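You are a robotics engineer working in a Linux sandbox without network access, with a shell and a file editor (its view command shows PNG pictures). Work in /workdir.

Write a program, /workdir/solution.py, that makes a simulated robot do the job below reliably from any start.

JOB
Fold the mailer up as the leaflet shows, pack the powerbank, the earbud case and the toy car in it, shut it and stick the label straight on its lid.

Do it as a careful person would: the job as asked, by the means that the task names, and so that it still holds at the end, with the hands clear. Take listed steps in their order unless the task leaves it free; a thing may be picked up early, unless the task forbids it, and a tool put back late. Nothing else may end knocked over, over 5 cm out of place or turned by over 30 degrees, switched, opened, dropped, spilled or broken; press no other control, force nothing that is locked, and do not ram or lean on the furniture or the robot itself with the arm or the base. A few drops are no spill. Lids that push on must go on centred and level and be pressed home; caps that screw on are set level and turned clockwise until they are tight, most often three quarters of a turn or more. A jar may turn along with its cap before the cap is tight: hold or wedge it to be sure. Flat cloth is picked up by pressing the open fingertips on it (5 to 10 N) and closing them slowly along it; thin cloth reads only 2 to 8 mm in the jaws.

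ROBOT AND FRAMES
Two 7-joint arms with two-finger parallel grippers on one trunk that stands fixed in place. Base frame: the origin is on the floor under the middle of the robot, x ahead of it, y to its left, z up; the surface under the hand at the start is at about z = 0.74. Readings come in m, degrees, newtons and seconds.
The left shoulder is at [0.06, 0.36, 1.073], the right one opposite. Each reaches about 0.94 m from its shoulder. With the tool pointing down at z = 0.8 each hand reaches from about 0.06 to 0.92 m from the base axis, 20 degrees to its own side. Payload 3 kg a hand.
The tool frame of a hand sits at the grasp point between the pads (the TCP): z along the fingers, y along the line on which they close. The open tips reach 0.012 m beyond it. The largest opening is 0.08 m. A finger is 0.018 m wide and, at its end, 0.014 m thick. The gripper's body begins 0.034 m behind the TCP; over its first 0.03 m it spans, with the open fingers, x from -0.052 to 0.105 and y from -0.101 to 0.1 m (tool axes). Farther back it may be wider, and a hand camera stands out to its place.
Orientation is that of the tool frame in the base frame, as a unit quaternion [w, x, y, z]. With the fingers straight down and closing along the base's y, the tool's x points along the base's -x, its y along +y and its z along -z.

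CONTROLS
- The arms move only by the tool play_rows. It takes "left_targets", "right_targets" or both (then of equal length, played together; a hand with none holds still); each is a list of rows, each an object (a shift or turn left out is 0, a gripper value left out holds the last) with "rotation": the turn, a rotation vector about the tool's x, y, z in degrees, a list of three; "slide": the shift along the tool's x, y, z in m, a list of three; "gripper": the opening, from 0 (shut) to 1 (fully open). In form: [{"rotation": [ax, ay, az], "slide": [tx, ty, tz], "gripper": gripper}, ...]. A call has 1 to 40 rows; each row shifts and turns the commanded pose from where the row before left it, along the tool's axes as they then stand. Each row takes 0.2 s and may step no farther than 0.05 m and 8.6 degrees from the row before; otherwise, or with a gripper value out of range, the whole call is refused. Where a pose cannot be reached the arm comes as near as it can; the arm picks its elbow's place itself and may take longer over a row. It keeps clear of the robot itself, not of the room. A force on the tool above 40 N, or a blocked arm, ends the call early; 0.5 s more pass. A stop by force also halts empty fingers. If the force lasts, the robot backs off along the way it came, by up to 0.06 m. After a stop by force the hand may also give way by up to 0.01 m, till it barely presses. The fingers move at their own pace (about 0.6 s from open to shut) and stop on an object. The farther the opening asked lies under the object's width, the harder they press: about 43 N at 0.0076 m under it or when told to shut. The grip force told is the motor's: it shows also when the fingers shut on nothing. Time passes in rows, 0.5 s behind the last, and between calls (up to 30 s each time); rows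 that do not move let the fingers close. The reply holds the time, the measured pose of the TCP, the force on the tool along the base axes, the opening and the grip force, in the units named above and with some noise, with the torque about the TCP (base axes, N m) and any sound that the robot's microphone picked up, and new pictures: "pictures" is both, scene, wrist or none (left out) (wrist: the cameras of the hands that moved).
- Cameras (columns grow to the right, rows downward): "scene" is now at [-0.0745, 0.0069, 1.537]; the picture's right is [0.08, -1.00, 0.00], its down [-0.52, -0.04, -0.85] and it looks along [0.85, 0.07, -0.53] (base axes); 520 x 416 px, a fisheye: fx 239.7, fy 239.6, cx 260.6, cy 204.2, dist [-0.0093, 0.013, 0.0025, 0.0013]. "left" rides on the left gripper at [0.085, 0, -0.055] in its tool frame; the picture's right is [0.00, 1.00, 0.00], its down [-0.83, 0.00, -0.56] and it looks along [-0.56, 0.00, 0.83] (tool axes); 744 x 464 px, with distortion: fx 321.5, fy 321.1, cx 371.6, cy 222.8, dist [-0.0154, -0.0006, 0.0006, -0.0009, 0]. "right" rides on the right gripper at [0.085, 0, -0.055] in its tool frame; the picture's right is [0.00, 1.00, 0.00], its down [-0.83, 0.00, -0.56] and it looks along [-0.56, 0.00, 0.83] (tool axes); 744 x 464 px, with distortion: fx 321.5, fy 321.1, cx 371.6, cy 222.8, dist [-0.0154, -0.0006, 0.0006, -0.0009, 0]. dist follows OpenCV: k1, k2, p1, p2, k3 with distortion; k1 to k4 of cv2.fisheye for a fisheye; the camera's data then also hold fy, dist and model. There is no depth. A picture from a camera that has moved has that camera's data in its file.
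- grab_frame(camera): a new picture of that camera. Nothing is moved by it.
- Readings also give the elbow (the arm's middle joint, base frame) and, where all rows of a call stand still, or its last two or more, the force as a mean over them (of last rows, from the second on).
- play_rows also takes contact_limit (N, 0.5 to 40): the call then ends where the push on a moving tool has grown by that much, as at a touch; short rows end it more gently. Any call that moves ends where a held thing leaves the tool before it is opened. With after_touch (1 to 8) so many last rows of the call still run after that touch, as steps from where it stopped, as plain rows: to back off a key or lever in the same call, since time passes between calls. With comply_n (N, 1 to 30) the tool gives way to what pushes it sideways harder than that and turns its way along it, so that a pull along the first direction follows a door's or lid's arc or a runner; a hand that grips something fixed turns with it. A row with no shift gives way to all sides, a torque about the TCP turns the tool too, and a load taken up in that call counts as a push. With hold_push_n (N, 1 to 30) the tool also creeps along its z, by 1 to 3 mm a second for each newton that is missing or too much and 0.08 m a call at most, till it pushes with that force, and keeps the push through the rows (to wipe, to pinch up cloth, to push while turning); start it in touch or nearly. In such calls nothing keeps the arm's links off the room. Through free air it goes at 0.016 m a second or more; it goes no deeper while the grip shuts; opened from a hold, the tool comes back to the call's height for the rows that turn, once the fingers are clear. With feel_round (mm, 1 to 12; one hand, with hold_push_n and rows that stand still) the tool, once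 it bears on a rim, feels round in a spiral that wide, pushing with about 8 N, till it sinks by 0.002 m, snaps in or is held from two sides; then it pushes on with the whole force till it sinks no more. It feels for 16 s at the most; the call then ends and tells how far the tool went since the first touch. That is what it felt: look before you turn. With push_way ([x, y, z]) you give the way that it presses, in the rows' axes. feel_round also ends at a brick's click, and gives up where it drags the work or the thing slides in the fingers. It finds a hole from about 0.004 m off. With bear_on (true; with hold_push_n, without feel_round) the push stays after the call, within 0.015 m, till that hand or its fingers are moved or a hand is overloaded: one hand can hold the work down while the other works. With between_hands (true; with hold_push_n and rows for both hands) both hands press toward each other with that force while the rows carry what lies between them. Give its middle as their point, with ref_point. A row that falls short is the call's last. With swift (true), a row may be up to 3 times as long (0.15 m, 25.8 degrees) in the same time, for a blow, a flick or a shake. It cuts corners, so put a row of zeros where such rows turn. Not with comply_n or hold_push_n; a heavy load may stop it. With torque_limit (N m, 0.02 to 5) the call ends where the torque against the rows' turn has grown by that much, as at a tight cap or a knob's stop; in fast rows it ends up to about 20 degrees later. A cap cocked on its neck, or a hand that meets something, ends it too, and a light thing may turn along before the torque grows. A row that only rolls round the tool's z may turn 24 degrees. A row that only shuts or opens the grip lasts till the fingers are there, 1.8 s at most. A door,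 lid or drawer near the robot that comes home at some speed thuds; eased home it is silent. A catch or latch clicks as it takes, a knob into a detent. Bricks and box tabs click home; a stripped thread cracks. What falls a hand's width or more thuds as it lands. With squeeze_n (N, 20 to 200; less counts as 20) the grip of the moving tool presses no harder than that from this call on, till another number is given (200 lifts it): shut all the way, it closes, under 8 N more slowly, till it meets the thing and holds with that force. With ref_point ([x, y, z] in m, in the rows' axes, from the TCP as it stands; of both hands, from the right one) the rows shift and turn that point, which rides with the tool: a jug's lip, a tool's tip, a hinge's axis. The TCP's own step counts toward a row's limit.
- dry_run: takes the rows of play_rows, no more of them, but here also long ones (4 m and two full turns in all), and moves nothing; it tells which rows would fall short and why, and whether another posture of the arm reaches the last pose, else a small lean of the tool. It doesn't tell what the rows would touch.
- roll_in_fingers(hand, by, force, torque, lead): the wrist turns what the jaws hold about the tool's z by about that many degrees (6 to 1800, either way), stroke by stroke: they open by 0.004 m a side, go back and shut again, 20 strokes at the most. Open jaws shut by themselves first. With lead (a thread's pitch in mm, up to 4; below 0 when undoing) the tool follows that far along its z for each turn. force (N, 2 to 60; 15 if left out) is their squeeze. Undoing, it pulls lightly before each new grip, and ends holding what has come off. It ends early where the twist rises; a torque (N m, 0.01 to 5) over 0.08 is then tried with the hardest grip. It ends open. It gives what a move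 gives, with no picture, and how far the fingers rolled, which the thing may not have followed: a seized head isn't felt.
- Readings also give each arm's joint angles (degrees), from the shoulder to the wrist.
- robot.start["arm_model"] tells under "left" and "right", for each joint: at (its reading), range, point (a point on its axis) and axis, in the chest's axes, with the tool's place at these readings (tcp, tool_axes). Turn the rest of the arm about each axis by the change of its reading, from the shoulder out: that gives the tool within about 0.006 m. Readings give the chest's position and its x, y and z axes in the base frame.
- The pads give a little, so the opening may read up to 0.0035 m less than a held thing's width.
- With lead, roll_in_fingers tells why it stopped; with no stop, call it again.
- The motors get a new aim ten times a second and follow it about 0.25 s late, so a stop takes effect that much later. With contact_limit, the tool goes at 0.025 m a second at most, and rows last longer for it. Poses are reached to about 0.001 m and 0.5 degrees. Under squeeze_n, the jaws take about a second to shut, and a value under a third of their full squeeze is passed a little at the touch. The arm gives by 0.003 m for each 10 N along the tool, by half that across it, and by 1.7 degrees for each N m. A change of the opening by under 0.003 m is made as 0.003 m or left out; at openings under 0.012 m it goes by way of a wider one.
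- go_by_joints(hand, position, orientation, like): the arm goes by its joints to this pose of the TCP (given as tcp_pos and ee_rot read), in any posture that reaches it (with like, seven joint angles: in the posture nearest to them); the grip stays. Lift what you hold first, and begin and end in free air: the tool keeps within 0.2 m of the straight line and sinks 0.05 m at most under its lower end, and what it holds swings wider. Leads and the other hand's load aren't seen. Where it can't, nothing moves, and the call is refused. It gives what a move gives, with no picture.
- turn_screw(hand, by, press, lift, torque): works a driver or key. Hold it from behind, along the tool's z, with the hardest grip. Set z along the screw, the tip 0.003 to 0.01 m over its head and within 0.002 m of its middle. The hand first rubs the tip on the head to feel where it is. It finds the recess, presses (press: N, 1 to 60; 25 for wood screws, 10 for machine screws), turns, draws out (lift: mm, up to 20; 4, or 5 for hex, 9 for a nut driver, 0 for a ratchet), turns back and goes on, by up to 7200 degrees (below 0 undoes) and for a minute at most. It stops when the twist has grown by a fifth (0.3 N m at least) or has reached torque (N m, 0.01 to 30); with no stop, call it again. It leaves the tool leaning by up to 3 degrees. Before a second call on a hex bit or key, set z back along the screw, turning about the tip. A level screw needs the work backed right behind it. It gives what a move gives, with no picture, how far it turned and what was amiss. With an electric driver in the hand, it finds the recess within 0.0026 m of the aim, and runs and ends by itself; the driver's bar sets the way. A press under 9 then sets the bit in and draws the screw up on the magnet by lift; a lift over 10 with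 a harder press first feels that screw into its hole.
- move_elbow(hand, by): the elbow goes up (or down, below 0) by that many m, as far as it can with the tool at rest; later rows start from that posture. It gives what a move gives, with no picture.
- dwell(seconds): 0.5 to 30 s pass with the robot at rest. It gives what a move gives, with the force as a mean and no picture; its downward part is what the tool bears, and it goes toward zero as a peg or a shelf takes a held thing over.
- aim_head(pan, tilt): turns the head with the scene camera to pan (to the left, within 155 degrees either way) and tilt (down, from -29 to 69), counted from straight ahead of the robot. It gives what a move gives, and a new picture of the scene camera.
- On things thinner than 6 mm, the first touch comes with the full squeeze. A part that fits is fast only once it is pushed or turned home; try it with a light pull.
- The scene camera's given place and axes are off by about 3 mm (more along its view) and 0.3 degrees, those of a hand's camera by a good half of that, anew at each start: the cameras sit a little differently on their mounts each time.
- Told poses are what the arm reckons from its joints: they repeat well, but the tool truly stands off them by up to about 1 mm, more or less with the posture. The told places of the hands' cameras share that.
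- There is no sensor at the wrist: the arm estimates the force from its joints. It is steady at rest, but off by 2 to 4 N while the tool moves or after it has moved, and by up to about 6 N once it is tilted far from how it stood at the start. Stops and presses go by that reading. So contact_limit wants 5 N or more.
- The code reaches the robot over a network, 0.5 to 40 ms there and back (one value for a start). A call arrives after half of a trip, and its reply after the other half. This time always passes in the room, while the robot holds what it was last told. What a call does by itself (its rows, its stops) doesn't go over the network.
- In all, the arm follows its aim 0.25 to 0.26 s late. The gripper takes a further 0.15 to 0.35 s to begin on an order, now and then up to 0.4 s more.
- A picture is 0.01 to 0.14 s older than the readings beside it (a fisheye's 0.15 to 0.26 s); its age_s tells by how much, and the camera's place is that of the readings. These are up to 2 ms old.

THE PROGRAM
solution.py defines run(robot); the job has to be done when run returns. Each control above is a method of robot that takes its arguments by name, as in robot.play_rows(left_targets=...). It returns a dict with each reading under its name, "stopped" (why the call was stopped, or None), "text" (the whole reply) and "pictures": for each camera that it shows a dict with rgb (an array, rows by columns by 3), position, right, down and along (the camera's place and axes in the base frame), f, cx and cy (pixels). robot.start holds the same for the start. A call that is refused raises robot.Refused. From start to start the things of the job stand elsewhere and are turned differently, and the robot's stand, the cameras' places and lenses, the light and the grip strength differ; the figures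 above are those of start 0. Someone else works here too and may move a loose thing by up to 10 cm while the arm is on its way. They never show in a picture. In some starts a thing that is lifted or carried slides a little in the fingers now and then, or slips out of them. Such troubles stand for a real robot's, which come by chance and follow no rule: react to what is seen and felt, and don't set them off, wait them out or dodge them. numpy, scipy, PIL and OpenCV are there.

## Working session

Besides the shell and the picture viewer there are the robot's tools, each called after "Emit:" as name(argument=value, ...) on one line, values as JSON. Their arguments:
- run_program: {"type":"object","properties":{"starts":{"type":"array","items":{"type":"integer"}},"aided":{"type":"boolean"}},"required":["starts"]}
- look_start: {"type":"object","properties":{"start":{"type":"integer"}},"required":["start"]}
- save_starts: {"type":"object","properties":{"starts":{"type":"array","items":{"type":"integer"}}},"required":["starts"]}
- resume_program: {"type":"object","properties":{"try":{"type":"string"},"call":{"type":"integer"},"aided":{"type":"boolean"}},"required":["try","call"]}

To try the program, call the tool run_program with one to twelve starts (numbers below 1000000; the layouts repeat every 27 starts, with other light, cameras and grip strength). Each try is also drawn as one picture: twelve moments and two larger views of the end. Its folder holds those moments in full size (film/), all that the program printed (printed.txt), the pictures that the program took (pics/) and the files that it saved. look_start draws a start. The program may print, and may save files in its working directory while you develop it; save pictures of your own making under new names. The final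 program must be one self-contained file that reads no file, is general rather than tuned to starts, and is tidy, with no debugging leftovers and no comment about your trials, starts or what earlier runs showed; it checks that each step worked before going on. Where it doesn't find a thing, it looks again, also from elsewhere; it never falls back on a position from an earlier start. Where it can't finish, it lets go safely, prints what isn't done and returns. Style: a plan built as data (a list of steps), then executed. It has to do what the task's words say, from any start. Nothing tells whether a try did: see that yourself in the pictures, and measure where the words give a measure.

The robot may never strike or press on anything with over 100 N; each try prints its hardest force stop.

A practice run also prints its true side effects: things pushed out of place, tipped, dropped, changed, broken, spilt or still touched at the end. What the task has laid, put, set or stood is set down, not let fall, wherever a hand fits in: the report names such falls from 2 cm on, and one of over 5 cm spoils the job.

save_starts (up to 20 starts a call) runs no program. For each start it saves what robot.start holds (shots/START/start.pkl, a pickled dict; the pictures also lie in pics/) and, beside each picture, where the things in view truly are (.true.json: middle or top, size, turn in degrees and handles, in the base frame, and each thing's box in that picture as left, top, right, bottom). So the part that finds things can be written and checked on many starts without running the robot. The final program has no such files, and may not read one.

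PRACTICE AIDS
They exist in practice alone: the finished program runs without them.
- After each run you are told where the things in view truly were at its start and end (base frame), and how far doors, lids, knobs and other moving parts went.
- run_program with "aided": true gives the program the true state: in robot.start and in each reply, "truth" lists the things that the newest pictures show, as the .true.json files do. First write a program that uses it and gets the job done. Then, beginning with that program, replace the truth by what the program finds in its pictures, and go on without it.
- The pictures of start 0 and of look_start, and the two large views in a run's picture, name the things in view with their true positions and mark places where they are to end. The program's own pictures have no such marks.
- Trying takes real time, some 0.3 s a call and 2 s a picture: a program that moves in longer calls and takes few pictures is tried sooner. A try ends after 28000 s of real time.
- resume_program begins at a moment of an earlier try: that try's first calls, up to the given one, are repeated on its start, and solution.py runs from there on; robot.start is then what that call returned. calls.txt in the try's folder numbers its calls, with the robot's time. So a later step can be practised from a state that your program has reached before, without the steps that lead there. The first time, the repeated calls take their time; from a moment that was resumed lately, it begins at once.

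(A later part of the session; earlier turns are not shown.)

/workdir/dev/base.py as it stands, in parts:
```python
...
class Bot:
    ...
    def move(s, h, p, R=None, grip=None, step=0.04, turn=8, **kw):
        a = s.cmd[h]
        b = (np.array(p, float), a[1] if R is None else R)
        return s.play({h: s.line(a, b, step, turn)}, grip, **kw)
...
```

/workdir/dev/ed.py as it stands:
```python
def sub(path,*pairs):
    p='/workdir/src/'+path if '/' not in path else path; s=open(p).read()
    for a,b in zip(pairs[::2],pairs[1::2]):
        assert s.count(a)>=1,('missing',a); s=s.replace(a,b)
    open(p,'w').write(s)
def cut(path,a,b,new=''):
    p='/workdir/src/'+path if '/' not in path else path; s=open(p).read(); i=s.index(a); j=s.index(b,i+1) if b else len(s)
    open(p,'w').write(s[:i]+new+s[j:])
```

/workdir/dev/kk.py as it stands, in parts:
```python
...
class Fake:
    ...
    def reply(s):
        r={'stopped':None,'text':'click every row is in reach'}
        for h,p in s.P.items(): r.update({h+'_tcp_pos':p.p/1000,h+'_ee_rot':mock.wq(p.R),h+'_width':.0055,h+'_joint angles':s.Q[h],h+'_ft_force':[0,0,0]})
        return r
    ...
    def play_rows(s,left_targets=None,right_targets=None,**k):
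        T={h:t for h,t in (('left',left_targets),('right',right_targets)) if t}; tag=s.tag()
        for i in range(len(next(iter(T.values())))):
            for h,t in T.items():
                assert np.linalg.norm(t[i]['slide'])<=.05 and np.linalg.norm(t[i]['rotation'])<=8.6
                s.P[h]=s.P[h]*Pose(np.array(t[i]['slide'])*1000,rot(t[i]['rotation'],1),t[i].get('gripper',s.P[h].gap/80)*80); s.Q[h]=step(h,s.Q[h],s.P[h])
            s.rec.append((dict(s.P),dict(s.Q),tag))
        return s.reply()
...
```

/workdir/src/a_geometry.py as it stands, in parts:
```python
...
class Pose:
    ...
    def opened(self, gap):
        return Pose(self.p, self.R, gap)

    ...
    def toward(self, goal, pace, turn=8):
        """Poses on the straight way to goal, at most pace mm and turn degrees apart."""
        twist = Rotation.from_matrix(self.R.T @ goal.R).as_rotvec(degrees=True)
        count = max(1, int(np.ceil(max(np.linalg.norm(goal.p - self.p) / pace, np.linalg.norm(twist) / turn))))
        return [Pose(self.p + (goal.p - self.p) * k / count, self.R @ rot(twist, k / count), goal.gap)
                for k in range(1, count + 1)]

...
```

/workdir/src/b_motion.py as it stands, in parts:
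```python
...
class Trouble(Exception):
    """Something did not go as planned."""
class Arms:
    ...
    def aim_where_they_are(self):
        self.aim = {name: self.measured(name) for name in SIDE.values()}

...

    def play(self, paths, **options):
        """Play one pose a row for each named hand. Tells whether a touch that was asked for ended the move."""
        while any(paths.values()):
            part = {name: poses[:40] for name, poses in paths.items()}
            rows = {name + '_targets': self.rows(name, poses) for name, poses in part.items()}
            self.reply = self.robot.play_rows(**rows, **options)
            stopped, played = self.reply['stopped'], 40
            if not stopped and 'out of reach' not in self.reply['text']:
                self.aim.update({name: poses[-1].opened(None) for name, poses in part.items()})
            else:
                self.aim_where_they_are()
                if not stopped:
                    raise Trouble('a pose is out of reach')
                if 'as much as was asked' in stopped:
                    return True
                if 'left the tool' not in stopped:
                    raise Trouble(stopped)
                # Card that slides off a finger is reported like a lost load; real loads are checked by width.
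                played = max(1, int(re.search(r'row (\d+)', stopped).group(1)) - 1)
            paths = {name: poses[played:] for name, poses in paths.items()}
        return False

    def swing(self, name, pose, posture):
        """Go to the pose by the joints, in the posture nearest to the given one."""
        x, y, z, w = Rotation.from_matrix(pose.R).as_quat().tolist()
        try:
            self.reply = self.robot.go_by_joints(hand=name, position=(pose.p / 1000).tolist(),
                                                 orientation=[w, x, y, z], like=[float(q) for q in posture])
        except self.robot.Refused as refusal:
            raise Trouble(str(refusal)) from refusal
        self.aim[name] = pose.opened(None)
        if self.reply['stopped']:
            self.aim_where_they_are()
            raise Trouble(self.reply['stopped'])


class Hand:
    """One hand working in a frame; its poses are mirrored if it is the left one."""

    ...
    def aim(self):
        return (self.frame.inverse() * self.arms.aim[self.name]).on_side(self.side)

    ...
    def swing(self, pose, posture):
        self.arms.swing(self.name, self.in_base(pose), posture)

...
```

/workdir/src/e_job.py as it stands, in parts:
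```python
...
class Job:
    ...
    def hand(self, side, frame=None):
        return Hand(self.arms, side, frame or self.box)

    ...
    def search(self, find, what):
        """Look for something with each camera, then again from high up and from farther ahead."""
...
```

```bash
cd /workdir && cat > dev/t.py <<'EOF'
from ed import *
cut('b_motion.py', "    def play(self", "    def swing(self, name", '''    def play(self, paths, **options):
        """Play one pose a row for each named hand. Tells whether a touch that was asked for ended the move."""
        interruptions = 0
        while any(paths.values()):
            part = {name: poses[:40] for name, poses in paths.items()}
            rows = {name + '_targets': self.rows(name, poses) for name, poses in part.items()}
            self.reply = self.robot.play_rows(**rows, **options)
            stopped = self.reply['stopped']
            if not stopped and 'out of reach' not in self.reply['text']:
                self.aim.update({name: poses[-1].opened(None) for name, poses in part.items()})
                paths = {name: poses[40:] for name, poses in paths.items()}
                continue
            aims, interruptions = self.aim, interruptions + 1
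            self.aim_where_they_are()
            if stopped and 'as much as was asked' in stopped:
                return True
            # Card that snaps off a finger is reported like a knock or a lost load, and does no harm.
            if not stopped or interruptions > (4 if 'left the tool' in stopped else 'passed its limit' in stopped):
                raise Trouble(stopped or 'a pose is out of reach')
            played = int(re.search(r'row (\\d+)', stopped).group(1)) - 1
            paths = {name: poses[played:] for name, poses in paths.items()}
            self.take_up_again({name: paths.get(name, [aim])[0] for name, aim in aims.items()}, paths, stopped)
        return False

    def take_up_again(self, aims, moving, stopped):
        """After a stop, ease first the holding hand and then the moving one back to where they were meant to be."""
        for name in sorted(aims, key=lambda name: name in moving):
            distance = np.linalg.norm(aims[name].p - self.aim[name].p)
            if distance > 14 and 'passed its limit' in stopped:
                raise Trouble(stopped)
            rows = self.rows(name, self.aim[name].toward(aims[name], max(1.2, distance / 20)))
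            self.reply = self.robot.play_rows(**{name + '_targets': rows})
            self.aim[name] = aims[name].opened(None)
            if self.reply['stopped']:
                self.aim_where_they_are()
                raise Trouble(self.reply['stopped'])

''')
EOF
python3 dev/t.py; grep -h "left the tool" runs/*/log.txt | cut -c1-300 | sort | uniq -c | head; ./build
```

```text
      1   ! 35 play_rows ['stopped in row 6 (left hand): the held thing left the tool; the commanded pose is now the measured one']
      1   ! ['stopped in row 1 (right hand): the held thing left the tool; the commanded pose is now the measured one']
      1   ! ['stopped in row 15 (right hand): the held thing left the tool; the commanded pose is now the measured one']
      3   ! ['stopped in row 5 (right hand): the held thing left the tool; the commanded pose is now the measured one']
```

Emit:
run_program(starts=[26,3,22,4,19], aided=true)

```text
start 26: the program ran to its end; ended at 99 s after 62 calls; force stops 2, the hardest at 40 N; side effects: post box front is still touched; picture: runs/053_start26/film.png
truly, at the start (base frame, m): mailer middle [0.612, 0.125, 0.741], turned -34.0 degrees; powerbank middle [0.374, 0.275, 0.75], turned 65.0 degrees; mailer inside top [0.614, 0.128, 0.743], turned -34.0 degrees; earbud case middle [0.441, 0.397, 0.751], turned 175.0 degrees; toy car middle [0.596, 0.441, 0.752], turned 82.0 degrees; label middle [0.537, -0.22, 0.815], turned -111.0 degrees; mailer right front ear middle [0.668, -0.019, 0.741], turned to -0.0 degrees (shut 90.0, open 0.0); mailer front wall middle [0.562, 0.05, 0.741], turned to 0.0 degrees (shut 90.0, open 0.0); mailer right outer wall middle [0.725, 0.05, 0.741], turned to -0.0 degrees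 (shut 90.0, open 0.0); mailer right wall top middle [0.754, 0.031, 0.741], turned to 0.0 degrees (shut 90.0, open 0.0); mailer right inner wall middle [0.782, 0.012, 0.741], turned to 0.0 degrees (shut 90.0, open 0.0); mailer right back ear middle [0.767, 0.129, 0.741], turned to 0.0 degrees (shut 90.0, open 0.0); mailer left front ear middle [0.458, 0.12, 0.741], turned to -0.0 degrees (shut 90.0, open 0.0); label feeder middle [0.575, -0.234, 0.777], turned -111.0 degrees; mailer back wall middle [0.662, 0.2, 0.741], turned to -0.0 degrees (shut 90.0, open 0.0); mailer left outer wall middle [0.5, 0.199, 0.741], turned to -0.0 degrees (shut 90.0, open 0.0)
truly, at the end (base frame, m): mailer middle [0.471, 0.107, 0.742], turned -61.0 degrees; powerbank middle [0.39, 0.617, 0.75], turned 0.0 degrees; mailer inside top [0.474, 0.109, 0.743], turned -61.0 degrees; earbud case middle [0.495, 0.615, 0.751], turned 180.0 degrees; toy car middle [0.66, 0.551, 0.752], turned 0.0 degrees; label middle [0.537, -0.22, 0.815], turned -111.0 degrees; mailer left back ear middle [0.487, 0.261, 0.742], turned to 0.0 degrees (shut 90.0, open 0.0); mailer right front ear middle [0.454, -0.046, 0.742], turned to 0.0 degrees (shut 90.0, open 0.0); mailer right outer wall middle [0.536, -0.01, 0.742], turned to 0.0 degrees (shut 90.0, open 0.0); mailer left outer wall middle [0.405, 0.225, 0.742], turned to 0.0 degrees (shut 90.0, open 0.0); mailer right wall top middle [0.553, -0.041, 0.742], turned to 0.0 degrees (shut 90.0, open 0.0); mailer front wall middle [0.392, 0.064, 0.741], turned to 0.0 degrees (shut 90.0, open 0.0); mailer left lid wing middle [0.572, 0.296, 0.742], turned to 0.0 degrees (shut 90.0, open 0.0); mailer left wall top middle [0.388, 0.256, 0.742], turned to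 0.0 degrees (shut 90.0, open 0.0); mailer back wall middle [0.55, 0.152, 0.742], turned to -0.0 degrees (shut 90.0, open 0.0); mailer right inner wall middle [0.57, -0.071, 0.742], turned to 0.0 degrees (shut 90.0, open 0.0)
truly, parts that move: mailer right front ear turns from 90 (shut) to 0 (open) degrees: -0 at the start, -0 to -0 on the way, 0 at the end; mailer front wall turns from 90 (shut) to 0 (open) degrees: 0 at the start, 0 to 0 on the way, 0 at the end; mailer right outer wall turns from 90 (shut) to 0 (open) degrees: -0 at the start, -0 to -0 on the way, 0 at the end; mailer right wall top turns from 90 (shut) to 0 (open) degrees: 0 at the start, 0 to 0 on the way, 0 at the end; mailer right inner wall turns from 90 (shut) to 0 (open) degrees: 0 at the start, 0 to 0 on the way, 0 at the end; mailer right back ear turns from 90 (shut) to 0 (open) degrees: 0 at the start, 0 to 0 on the way, 0 at the end; mailer left front ear turns from 90 (shut) to 0 (open) degrees: -0 at the start, -0 to -0 on the way, -0 at the end; mailer back wall turns from 90 (shut) to 0 (open) degrees: -0 at the start, -0 to -0 on the way, -0 at the end

start 3: the program ran to its end; ended at 528 s after 267 calls; force stops 0; side effects: none; picture: runs/053_start3/film.png
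truly, at the start (base frame, m): mailer middle [0.621, -0.031, 0.741], turned -46.0 degrees; powerbank middle [0.613, 0.23, 0.75], turned 44.0 degrees; mailer inside top [0.624, -0.029, 0.743], turned -46.0 degrees; earbud case middle [0.485, 0.273, 0.751], turned -154.0 degrees; toy car middle [0.556, 0.36, 0.752], turned -48.0 degrees; label middle [0.624, -0.397, 0.815], turned -60.0 degrees; mailer front wall middle [0.556, -0.094, 0.741], turned to 0.0 degrees (shut 90.0, open 0.0); mailer left inner wall middle [0.479, 0.116, 0.741], turned to 0.0 degrees (shut 90.0, open 0.0); mailer left wall top middle [0.503, 0.091, 0.741], turned to 0.0 degrees (shut 90.0, open 0.0); mailer right front ear middle [0.644, -0.184, 0.741], turned to -0.0 degrees (shut 90.0, open 0.0); mailer left back ear middle [0.598, 0.121, 0.741], turned to 0.0 degrees (shut 90.0, open 0.0); mailer left outer wall middle [0.527, 0.066, 0.741], turned to -0.0 degrees (shut 90.0, open 0.0); mailer left front ear middle [0.469, -0.002, 0.741], turned to -0.0 degrees (shut 90.0, open 0.0); mailer left lid wing middle [0.671, 0.176, 0.741], turned to 0.0 degrees (shut 90.0, open 0.0); label feeder middle [0.658, -0.377, 0.777], turned -60.0 degrees; mailer right outer wall middle [0.714, -0.129, 0.741], turned to -0.0 degrees (shut 90.0, open 0.0)
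truly, at the end (base frame, m): mailer middle [0.519, 0.021, 0.741], turned -90.0 degrees; powerbank middle [0.681, 0.353, 0.75], turned 0.0 degrees; mailer inside top [0.523, 0.021, 0.743], turned -90.0 degrees; earbud case middle [0.48, 0.425, 0.751], turned -180.0 degrees; toy car middle [0.584, 0.41, 0.752], turned 1.0 degrees; label middle [0.624, -0.397, 0.815], turned -60.0 degrees; mailer left lid wing middle [0.579, 0.136, 0.863], turned to 0.2 degrees (shut 90.0, open 0.0); mailer right lid wing middle [0.58, -0.094, 0.863], turned to 0.1 degrees (shut 90.0, open 0.0); mailer right wall top middle [0.52, -0.079, 0.805], turned to 80.5 degrees (shut 90.0, open 0.0); mailer left wall top middle [0.519, 0.121, 0.805], turned to 81.4 degrees (shut 90.0, open 0.0); mailer tuck flap middle [0.581, 0.021, 0.947], turned to 1.0 degrees (shut 90.0, open 0.0); mailer right outer wall middle [0.52, -0.083, 0.773], turned to 89.6 degrees (shut 90.0, open 0.0); mailer left outer wall middle [0.519, 0.124, 0.773], turned to 89.6 degrees (shut 90.0, open 0.0); mailer right front ear middle [0.486, -0.079, 0.772], turned to 89.5 degrees (shut 90.0, open 0.0); mailer right inner wall middle [0.52, -0.076, 0.775], turned to 98.7 degrees (shut 90.0, open 0.0); mailer left front ear middle [0.485, 0.121, 0.772], turned to 89.5 degrees (shut 90.0, open 0.0)
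truly, parts that move: mailer front wall turns from 90 (shut) to 0 (open) degrees: 0 at the start, -0.1 to 137.7 on the way, 88.9 at the end; mailer left inner wall turns from 90 (shut) to 0 (open) degrees: 0 at the start, 0 to 99.1 on the way, 97.9 at the end; mailer left wall top turns from 90 (shut) to 0 (open) degrees: 0 at the start, -0.2 to 98.1 on the way, 81.4 at the end; mailer right front ear turns from 90 (shut) to 0 (open) degrees: -0 at the start, -2.9 to 172 on the way, 89.5 at the end; mailer left back ear turns from 90 (shut) to 0 (open) degrees: 0 at the start, -1.3 to 172 on the way, 89.5 at the end; mailer left outer wall turns from 90 (shut) to 0 (open) degrees: -0 at the start, -0.7 to 90.4 on the way, 89.6 at the end; mailer left front ear turns from 90 (shut) to 0 (open) degrees: -0 at the start, -2.9 to 172 on the way, 89.5 at the end; mailer left lid wing turns from 90 (shut) to 0 (open) degrees: 0 at the start, 0 to 0.5 on the way, 0.2 at the end

start 22: the program ran to its end; ended at 146 s after 87 calls; force stops 0; side effects: none; picture: runs/053_start22/film.png
truly, at the start (base frame, m): mailer middle [0.574, -0.141, 0.741], turned -164.0 degrees; powerbank middle [0.397, 0.311, 0.75], turned -108.0 degrees; mailer inside top [0.575, -0.145, 0.743], turned -164.0 degrees; earbud case middle [0.495, 0.086, 0.751], turned 82.0 degrees; toy car middle [0.715, 0.08, 0.752], turned -25.0 degrees; label middle [0.428, -0.459, 0.815], turned -127.0 degrees; mailer left front ear middle [0.672, -0.022, 0.741], turned to -0.0 degrees (shut 90.0, open 0.0); mailer right lid wing middle [0.511, -0.346, 0.741], turned to 0.0 degrees (shut 90.0, open 0.0); mailer right back ear middle [0.476, -0.261, 0.741], turned to 0.0 degrees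 (shut 90.0, open 0.0); mailer front wall middle [0.55, -0.054, 0.741], turned to 0.0 degrees (shut 90.0, open 0.0); label feeder middle [0.46, -0.483, 0.777], turned -127.0 degrees; mailer right outer wall middle [0.444, -0.177, 0.741], turned to -0.0 degrees (shut 90.0, open 0.0); mailer right wall top middle [0.411, -0.187, 0.741], turned to 0.0 degrees (shut 90.0, open 0.0); mailer lid middle [0.622, -0.314, 0.741], turned to -0.0 degrees (shut 90.0, open 0.0); mailer back wall middle [0.598, -0.229, 0.741], turned to -0.0 degrees (shut 90.0, open 0.0); mailer right inner wall middle [0.378, -0.196, 0.741], turned to 0.0 degrees (shut 90.0, open 0.0)
truly, at the end (base frame, m): mailer middle [0.371, 0.018, 0.742], turned -91.0 degrees; powerbank middle [0.393, 0.424, 0.75], turned 180.0 degrees; mailer inside top [0.375, 0.018, 0.743], turned -91.0 degrees; earbud case middle [0.649, 0.373, 0.751], turned 0.0 degrees; toy car middle [0.796, 0.289, 0.752], turned 0.0 degrees; label middle [0.428, -0.459, 0.815], turned -127.0 degrees; mailer left inner wall middle [0.374, 0.223, 0.743], turned to -0.0 degrees (shut 90.0, open 0.0); mailer right inner wall middle [0.368, -0.186, 0.742], turned to -0.0 degrees (shut 90.0, open 0.0); mailer right back ear middle [0.459, -0.109, 0.742], turned to 0.0 degrees (shut 90.0, open 0.0); mailer left wall top middle [0.374, 0.188, 0.742], turned to 0.1 degrees (shut 90.0, open 0.0); mailer left back ear middle [0.462, 0.143, 0.742], turned to 0.0 degrees (shut 90.0, open 0.0); mailer right wall top middle [0.369, -0.151, 0.742], turned to 0.0 degrees (shut 90.0, open 0.0); mailer left outer wall middle [0.373, 0.153, 0.742], turned to 0.8 degrees (shut 90.0, open 0.0); mailer right outer wall middle [0.369, -0.117, 0.742],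 turned to 0.0 degrees (shut 90.0, open 0.0); mailer right lid wing middle [0.55, -0.1, 0.742], turned to 0.1 degrees (shut 90.0, open 0.0); mailer left lid wing middle [0.553, 0.131, 0.742], turned to 0.1 degrees (shut 90.0, open 0.0)
truly, parts that move: mailer left front ear turns from 90 (shut) to 0 (open) degrees: -0 at the start, -0 to -0 on the way, 0 at the end; mailer right lid wing turns from 90 (shut) to 0 (open) degrees: 0 at the start, 0 to 0.1 on the way, 0.1 at the end; mailer right back ear turns from 90 (shut) to 0 (open) degrees: 0 at the start, 0 to 0.2 on the way, 0 at the end; mailer front wall turns from 90 (shut) to 0 (open) degrees: 0 at the start, 0 to 65.8 on the way, 30.3 at the end; mailer right outer wall turns from 90 (shut) to 0 (open) degrees: -0 at the start, -0 to -0 on the way, 0 at the end; mailer right wall top turns from 90 (shut) to 0 (open) degrees: 0 at the start, 0 to 0 on the way, 0 at the end; mailer lid turns from 90 (shut) to 0 (open) degrees: -0 at the start, -0 to -0 on the way, 0 at the end; mailer back wall turns from 90 (shut) to 0 (open) degrees: -0 at the start, -0 to -0 on the way, -0 at the end

start 4: the program ran to its end; ended at 439 s after 218 calls; force stops 1, the hardest at 45 N; side effects: post box right inner is still touched; post box left front ear is still touched; picture: runs/053_start4/film.png
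truly, at the start (base frame, m): mailer middle [0.497, -0.129, 0.741], turned -80.0 degrees; powerbank middle [0.629, 0.243, 0.75], turned 89.0 degrees; mailer inside top [0.501, -0.128, 0.743], turned -80.0 degrees; earbud case middle [0.396, 0.241, 0.751], turned -134.0 degrees; toy car middle [0.634, 0.126, 0.752], turned 126.0 degrees; label middle [0.669, -0.444, 0.815], turned -115.0 degrees; mailer left inner wall middle [0.463, 0.073, 0.741], turned to 0.0 degrees (shut 90.0, open 0.0); mailer left back ear middle [0.564, 0.011, 0.741], turned to 0.0 degrees (shut 90.0, open 0.0); mailer left wall top middle [0.469, 0.039, 0.741], turned to 0.0 degrees (shut 90.0, open 0.0); mailer left lid wing middle [0.655, 0.015, 0.741], turned to 0.0 degrees (shut 90.0, open 0.0); mailer left outer wall middle [0.474, 0.004, 0.741], turned to -0.0 degrees (shut 90.0, open 0.0); mailer right back ear middle [0.606, -0.238, 0.741], turned to 0.0 degrees (shut 90.0, open 0.0); mailer right inner wall middle [0.531, -0.33, 0.741], turned to 0.0 degrees (shut 90.0, open 0.0); mailer right wall top middle [0.525, -0.296, 0.741], turned to 0.0 degrees (shut 90.0, open 0.0); mailer right outer wall middle [0.519, -0.262, 0.741], turned to -0.0 degrees (shut 90.0, open 0.0); label feeder middle [0.705, -0.461, 0.777], turned -115.0 degrees
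truly, at the end (base frame, m): mailer middle [0.534, 0.047, 0.741], turned -82.0 degrees; mailer inside top [0.538, 0.048, 0.743], turned -82.0 degrees; earbud case middle [0.392, 0.424, 0.751], turned -180.0 degrees; label middle [0.669, -0.444, 0.815], turned -115.0 degrees; mailer right wall top middle [0.547, -0.041, 0.806], turned to 44.4 degrees (shut 90.0, open 0.0); mailer right front ear middle [0.497, -0.047, 0.779], turned to 117.1 degrees (shut 90.0, open 0.0); mailer right outer wall middle [0.548, -0.05, 0.773], turned to 100.0 degrees (shut 90.0, open 0.0); mailer left front ear middle [0.472, 0.134, 0.78], turned to 99.7 degrees (shut 90.0, open 0.0); mailer right inner wall middle [0.542, -0.008, 0.806], turned to 38.8 degrees (shut 90.0, open 0.0); mailer left back ear middle [0.568, 0.155, 0.78], turned to 86.0 degrees (shut 90.0, open 0.0); mailer left outer wall middle [0.514, 0.181, 0.742], turned to 0.1 degrees (shut 90.0, open 0.0); mailer right back ear middle [0.598, -0.033, 0.779], turned to 115.6 degrees (shut 90.0, open 0.0); mailer front wall middle [0.463, 0.036, 0.77], turned to 64.9 degrees (shut 90.0, open 0.0); mailer back wall middle [0.607, 0.058, 0.77], turned to 62.9 degrees (shut 90.0, open 0.0); mailer left wall top middle [0.509, 0.215, 0.742], turned to -0.2 degrees (shut 90.0, open 0.0); mailer left lid wing middle [0.631, 0.178, 0.849], turned to -1.3 degrees (shut 90.0, open 0.0)
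truly, parts that move: mailer left inner wall turns from 90 (shut) to 0 (open) degrees: 0 at the start, 0 to 0.2 on the way, 0.1 at the end; mailer left back ear turns from 90 (shut) to 0 (open) degrees: 0 at the start, -1.1 to 172 on the way, 86 at the end; mailer left wall top turns from 90 (shut) to 0 (open) degrees: 0 at the start, -0.2 to 0.1 on the way, -0.2 at the end; mailer left lid wing turns from 90 (shut) to 0 (open) degrees: 0 at the start, -1.3 to 0.5 on the way, -1.3 at the end; mailer left outer wall turns from 90 (shut) to 0 (open) degrees: -0 at the start, -0 to 0.8 on the way, 0.1 at the end; mailer right back ear turns from 90 (shut) to 0 (open) degrees: 0 at the start, -4.2 to 171.7 on the way, 115.6 at the end; mailer right inner wall turns from 90 (shut) to 0 (open) degrees: 0 at the start, 0 to 38.8 on the way, 38.8 at the end; mailer right wall top turns from 90 (shut) to 0 (open) degrees: 0 at the start, -0.2 to 50.1 on the way, 44.4 at the end

start 19: the program ran to its end; ended at 397 s after 194 calls; force stops 1, the hardest at 44 N; side effects: post box right inner is still touched; post box left front ear is still touched; picture: runs/053_start19/film.png
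truly, at the start (base frame, m): mailer middle [0.572, -0.004, 0.741], turned -86.0 degrees; powerbank middle [0.679, 0.257, 0.75], turned 172.0 degrees; mailer inside top [0.576, -0.003, 0.743], turned -86.0 degrees; earbud case middle [0.557, 0.29, 0.751], turned 6.0 degrees; toy car middle [0.818, 0.319, 0.752], turned -8.0 degrees; label middle [0.737, -0.409, 0.815], turned -51.0 degrees; mailer right front ear middle [0.491, -0.136, 0.741], turned to -0.0 degrees (shut 90.0, open 0.0); mailer right outer wall middle [0.581, -0.138, 0.741], turned to -0.0 degrees (shut 90.0, open 0.0); mailer right wall top middle [0.583, -0.173, 0.741], turned to 0.0 degrees (shut 90.0, open 0.0); mailer right inner wall middle [0.586, -0.207, 0.741], turned to 0.0 degrees (shut 90.0, open 0.0); mailer front wall middle [0.482, -0.01, 0.741], turned to -0.0 degrees (shut 90.0, open 0.0); mailer left inner wall middle [0.558, 0.2, 0.741], turned to 0.0 degrees (shut 90.0, open 0.0); mailer left wall top middle [0.56, 0.166, 0.741], turned to 0.0 degrees (shut 90.0, open 0.0); mailer right back ear middle [0.669, -0.123, 0.741], turned to 0.0 degrees (shut 90.0, open 0.0); mailer left outer wall middle [0.562, 0.131, 0.741], turned to -0.0 degrees (shut 90.0, open 0.0); mailer left back ear middle [0.652, 0.128, 0.741], turned to 0.0 degrees (shut 90.0, open 0.0)
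truly, at the end (base frame, m): mailer middle [0.553, 0.045, 0.741], turned -86.0 degrees; mailer inside top [0.557, 0.045, 0.743], turned -86.0 degrees; toy car middle [0.818, 0.319, 0.752], turned -8.0 degrees; label middle [0.737, -0.409, 0.815], turned -51.0 degrees; mailer right wall top middle [0.559, -0.053, 0.807], turned to 40.5 degrees (shut 90.0, open 0.0); mailer right inner wall middle [0.557, -0.022, 0.799], turned to 67.0 degrees (shut 90.0, open 0.0); mailer left front ear middle [0.5, 0.132, 0.778], turned to 111.0 degrees (shut 90.0, open 0.0); mailer right outer wall middle [0.559, -0.057, 0.773], turned to 92.3 degrees (shut 90.0, open 0.0); mailer right front ear middle [0.514, -0.053, 0.779], turned to 99.6 degrees (shut 90.0, open 0.0); mailer left back ear middle [0.591, 0.149, 0.779], turned to 87.9 degrees (shut 90.0, open 0.0); mailer right back ear middle [0.604, -0.047, 0.779], turned to 99.6 degrees (shut 90.0, open 0.0); mailer left outer wall middle [0.544, 0.18, 0.742], turned to 0.3 degrees (shut 90.0, open 0.0); mailer front wall middle [0.483, 0.04, 0.771], turned to 69.7 degrees (shut 90.0, open 0.0); mailer left wall top middle [0.542, 0.215, 0.742], turned to -0.2 degrees (shut 90.0, open 0.0); mailer back wall middle [0.622, 0.05, 0.771], turned to 69.8 degrees (shut 90.0, open 0.0); mailer right lid wing middle [0.661, -0.063, 0.855], turned to 0.0 degrees (shut 90.0, open 0.0)
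truly, parts that move: mailer right front ear turns from 90 (shut) to 0 (open) degrees: -0 at the start, -3 to 172 on the way, 99.6 at the end; mailer right outer wall turns from 90 (shut) to 0 (open) degrees: -0 at the start, -0 to 94.6 on the way, 92.3 at the end; mailer right wall top turns from 90 (shut) to 0 (open) degrees: 0 at the start, -0.3 to 53.4 on the way, 40.5 at the end; mailer right inner wall turns from 90 (shut) to 0 (open) degrees: 0 at the start, 0 to 67.1 on the way, 67 at the end; mailer front wall turns from 90 (shut) to 0 (open) degrees: -0 at the start, -0.4 to 138 on the way, 69.7 at the end; mailer left inner wall turns from 90 (shut) to 0 (open) degrees: 0 at the start, 0 to 0.4 on the way, 0.2 at the end; mailer left wall top turns from 90 (shut) to 0 (open) degrees: 0 at the start, -0.2 to 0.1 on the way, -0.2 at the end; mailer right back ear turns from 90 (shut) to 0 (open) degrees: 0 at the start, -4.3 to 172 on the way, 99.6 at the end
```

```bash
cd /workdir && ./logs 12
```

```text
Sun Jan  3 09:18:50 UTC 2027
#### 053_start19
== make room beside the box call 114 t207
    true (537.0 18.0 -90.0) BW=61 FW=71  ?LBE,L,TF
== fold the right ears in call 124 t222
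    true (538.0 18.0 -90.0) BW=56 RBE=88 FW=59 RFE=89  ?LBE,L,TF
== fold the left ears in call 142 t264
    true (539.0 18.0 -90.0) BW=52 RBE=88 LBE=88 FW=56 RFE=89 LFE=89  ?L,TF,LOW
== crease the right wall call 160 t305
    true (540.0 18.0 -90.0) BW=53 RBE=88 LBE=88 FW=70 RFE=89 LFE=89 ROW=41  ?L,TF,LOW
== roll the right wall over call 177 t347
  ! 193 play_rows ['stopped in row 11 (right hand): the force on the tool passed its limit at 44 N (the readings are from after the stop); the commanded pose is now the measured one']
  TROUBLE stopped in row 11 (right hand): the force on the tool passed its limit at 44 N (the readings are from after the stop); the commanded pose is now the measured one [('lock_first_side', 1062), ('roll_over', 1023), ('follow', 247)] r [78.9  2.1 78. ] J[55, 29, -22, 122, 14, 32, 23] l [103.9  -0.2  59.4] J[8, 36, 0, 130, 10
END
#### 053_start22
    edge 264.0 [366.  18.] [477.  42.] [520.  18.] [ 572. -140.] -166
== clear the work area call 3 t2
  ! 37 play_rows ["stopped in row 5 (left hand): the force on the tool changed by as much as was asked; the commanded pose now lies on the row's line, as far along as the tool got"]
    true (574.0 -141.0 -164.0)   ?LBE,ROW,RWT,RIW,LOW,LWT,LIW
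== lay the blank square at the edge call 44 t64
    true (428.0 -24.0 -136.0)   ?LBE,RFE,ROW,RWT,RIW,LLW
    true (379.0 19.0 -97.0)   ?FW,RFE,LFE,L,TF
    true (368.0 18.0 -91.0)   ?FW,RFE,LFE,L,TF
== lift the front wall call 74 t120
    true (371.0 18.0 -91.0)   ?FW,RFE,LFE,L,TF
  TROUBLE the front wall stands at -0 degrees [] r [216.4  87.8 201.8] J[6, -10, 14, 152, 34, 36, -89] l [220.8  80.1 201.6] J[19, -11, -6, 154, 28, 36, -90]
END
#### 053_start26
== survey the table call 0 t0
    edge 268.0 [370.  24.] [447.4 120. ] [510. 210.] [612. 132.] -32
== clear the work area call 3 t3
    true (612.0 125.0 -34.0)   ?RBE,LFE,RLW,ROW,RWT,RIW
== lay the blank square at the edge call 54 t75
  ! 59 play_rows ['stopped in row 16 (left hand): the force on the tool passed its limit at 40 N (the readings are from after the stop); the commanded pose is now the measured one']
  ! 62 play_rows ['stopped in row 9 (left hand): the force on the tool passed its limit at 40 N (the readings are from after the stop); the commanded pose is now the measured one']
  TROUBLE stopped in row 9 (left hand): the force on the tool passed its limit at 40 N (the readings are from after the stop); the commanded pose is now the measured one [('square_blank', 792), ('drag_blank', 779), ('play', 176)] r [ -50.5 -182.9   15. ] J[49, 34, -6, 126, 9, 21, -50] l [164.7  24.4  16. ] J[10, 25, 4, 145, -10,
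END
#### 053_start3
    true (521.0 20.0 -90.0) BW=49 RBE=88 LBE=88 FW=58 RFE=89 LFE=89  ?L,TF,RLW,LLW
== crease the right wall call 186 t348
    true (520.0 20.0 -90.0) BW=52 RBE=88 LBE=88 FW=71 RFE=89 LFE=89 ROW=41  ?L,TF,RLW,LOW
== roll the right wall over call 203 t390
  ! 220 play_rows ['stopped in row 15 (right hand): the held thing left the tool; the commanded pose is now the measured one']
  ! 230 play_rows ['heard: click, click']
    true (521.0 21.0 -90.0) BW=87 RBE=88 LBE=86 FW=87 RFE=90 LFE=88 ROW=90 RWT=80 RIW=99  ?RBE,L,LOW,LWT
== roll the left wall over call 238 t471
  ! 249 play_rows ['heard: click, click', 'stopped in row 15 (left hand): the held thing left the tool; the commanded pose is now the measured one']
    true (519.0 21.0 -90.0) BW=87 RBE=88 LBE=86 FW=89 RFE=90 LFE=90 ROW=90 RWT=80 RIW=99 LOW=90 LWT=81  ?BW,RBE,LBE,L,LIW
  TROUBLE the left inner wall stands at 0 degrees [] r [217.4 -23.7 261.5] J[8, -10, 10, 142, 16, 46, -73] l [217.2 -22.9 262.2] J[21, -12, -8, 144, 11, 46, -75]
END
#### 053_start4
== make room beside the box call 137 t248
    true (520.0 18.0 -90.0) BW=57 FW=71  ?RBE,L,TF
== fold the right ears in call 147 t263
    true (522.0 19.0 -90.0) BW=53 RBE=87 FW=61 RFE=89  ?LBE,L,TF
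== fold the left ears in call 165 t305
    true (523.0 18.0 -90.0) BW=49 RBE=87 LBE=88 FW=57 RFE=89 LFE=89  ?L,TF,LLW
== crease the right wall call 184 t348
    true (523.0 18.0 -90.0) BW=53 RBE=87 LBE=88 FW=71 RFE=89 LFE=89 ROW=41  ?L,TF,LOW
== roll the right wall over call 201 t389
  ! 217 play_rows ['stopped in row 10 (right hand): the force on the tool passed its limit at 45 N (the readings are from after the stop); the commanded pose is now the measured one']
  TROUBLE stopped in row 10 (right hand): the force on the tool passed its limit at 45 N (the readings are from after the stop); the commanded pose is now the measured one [('lock_first_side', 1062), ('roll_over', 1023), ('follow', 247)] r [80.6  3.7 81.4] J[54, 27, -20, 126, 13, 30, 24] l [102.9  -0.6  59.2] J[-4, 35, 13, 133, 
END
```

```bash
cd /workdir && ls && wc -l src/*
```

```text
build
dev
last
logs
pics
runs
sheet
shots
solution.py
src
start0
tr
v
  126 src/a_geometry.py
  149 src/b_motion.py
  197 src/c_vision.py
   50 src/d_mailer.py
   87 src/d_room.py
   77 src/e_job.py
  110 src/e_prepare.py
  279 src/f_fold.py
   23 src/g_pack.py
  110 src/h_shut.py
  111 src/i_label.py
   60 src/j_plan.py
 1379 total
```

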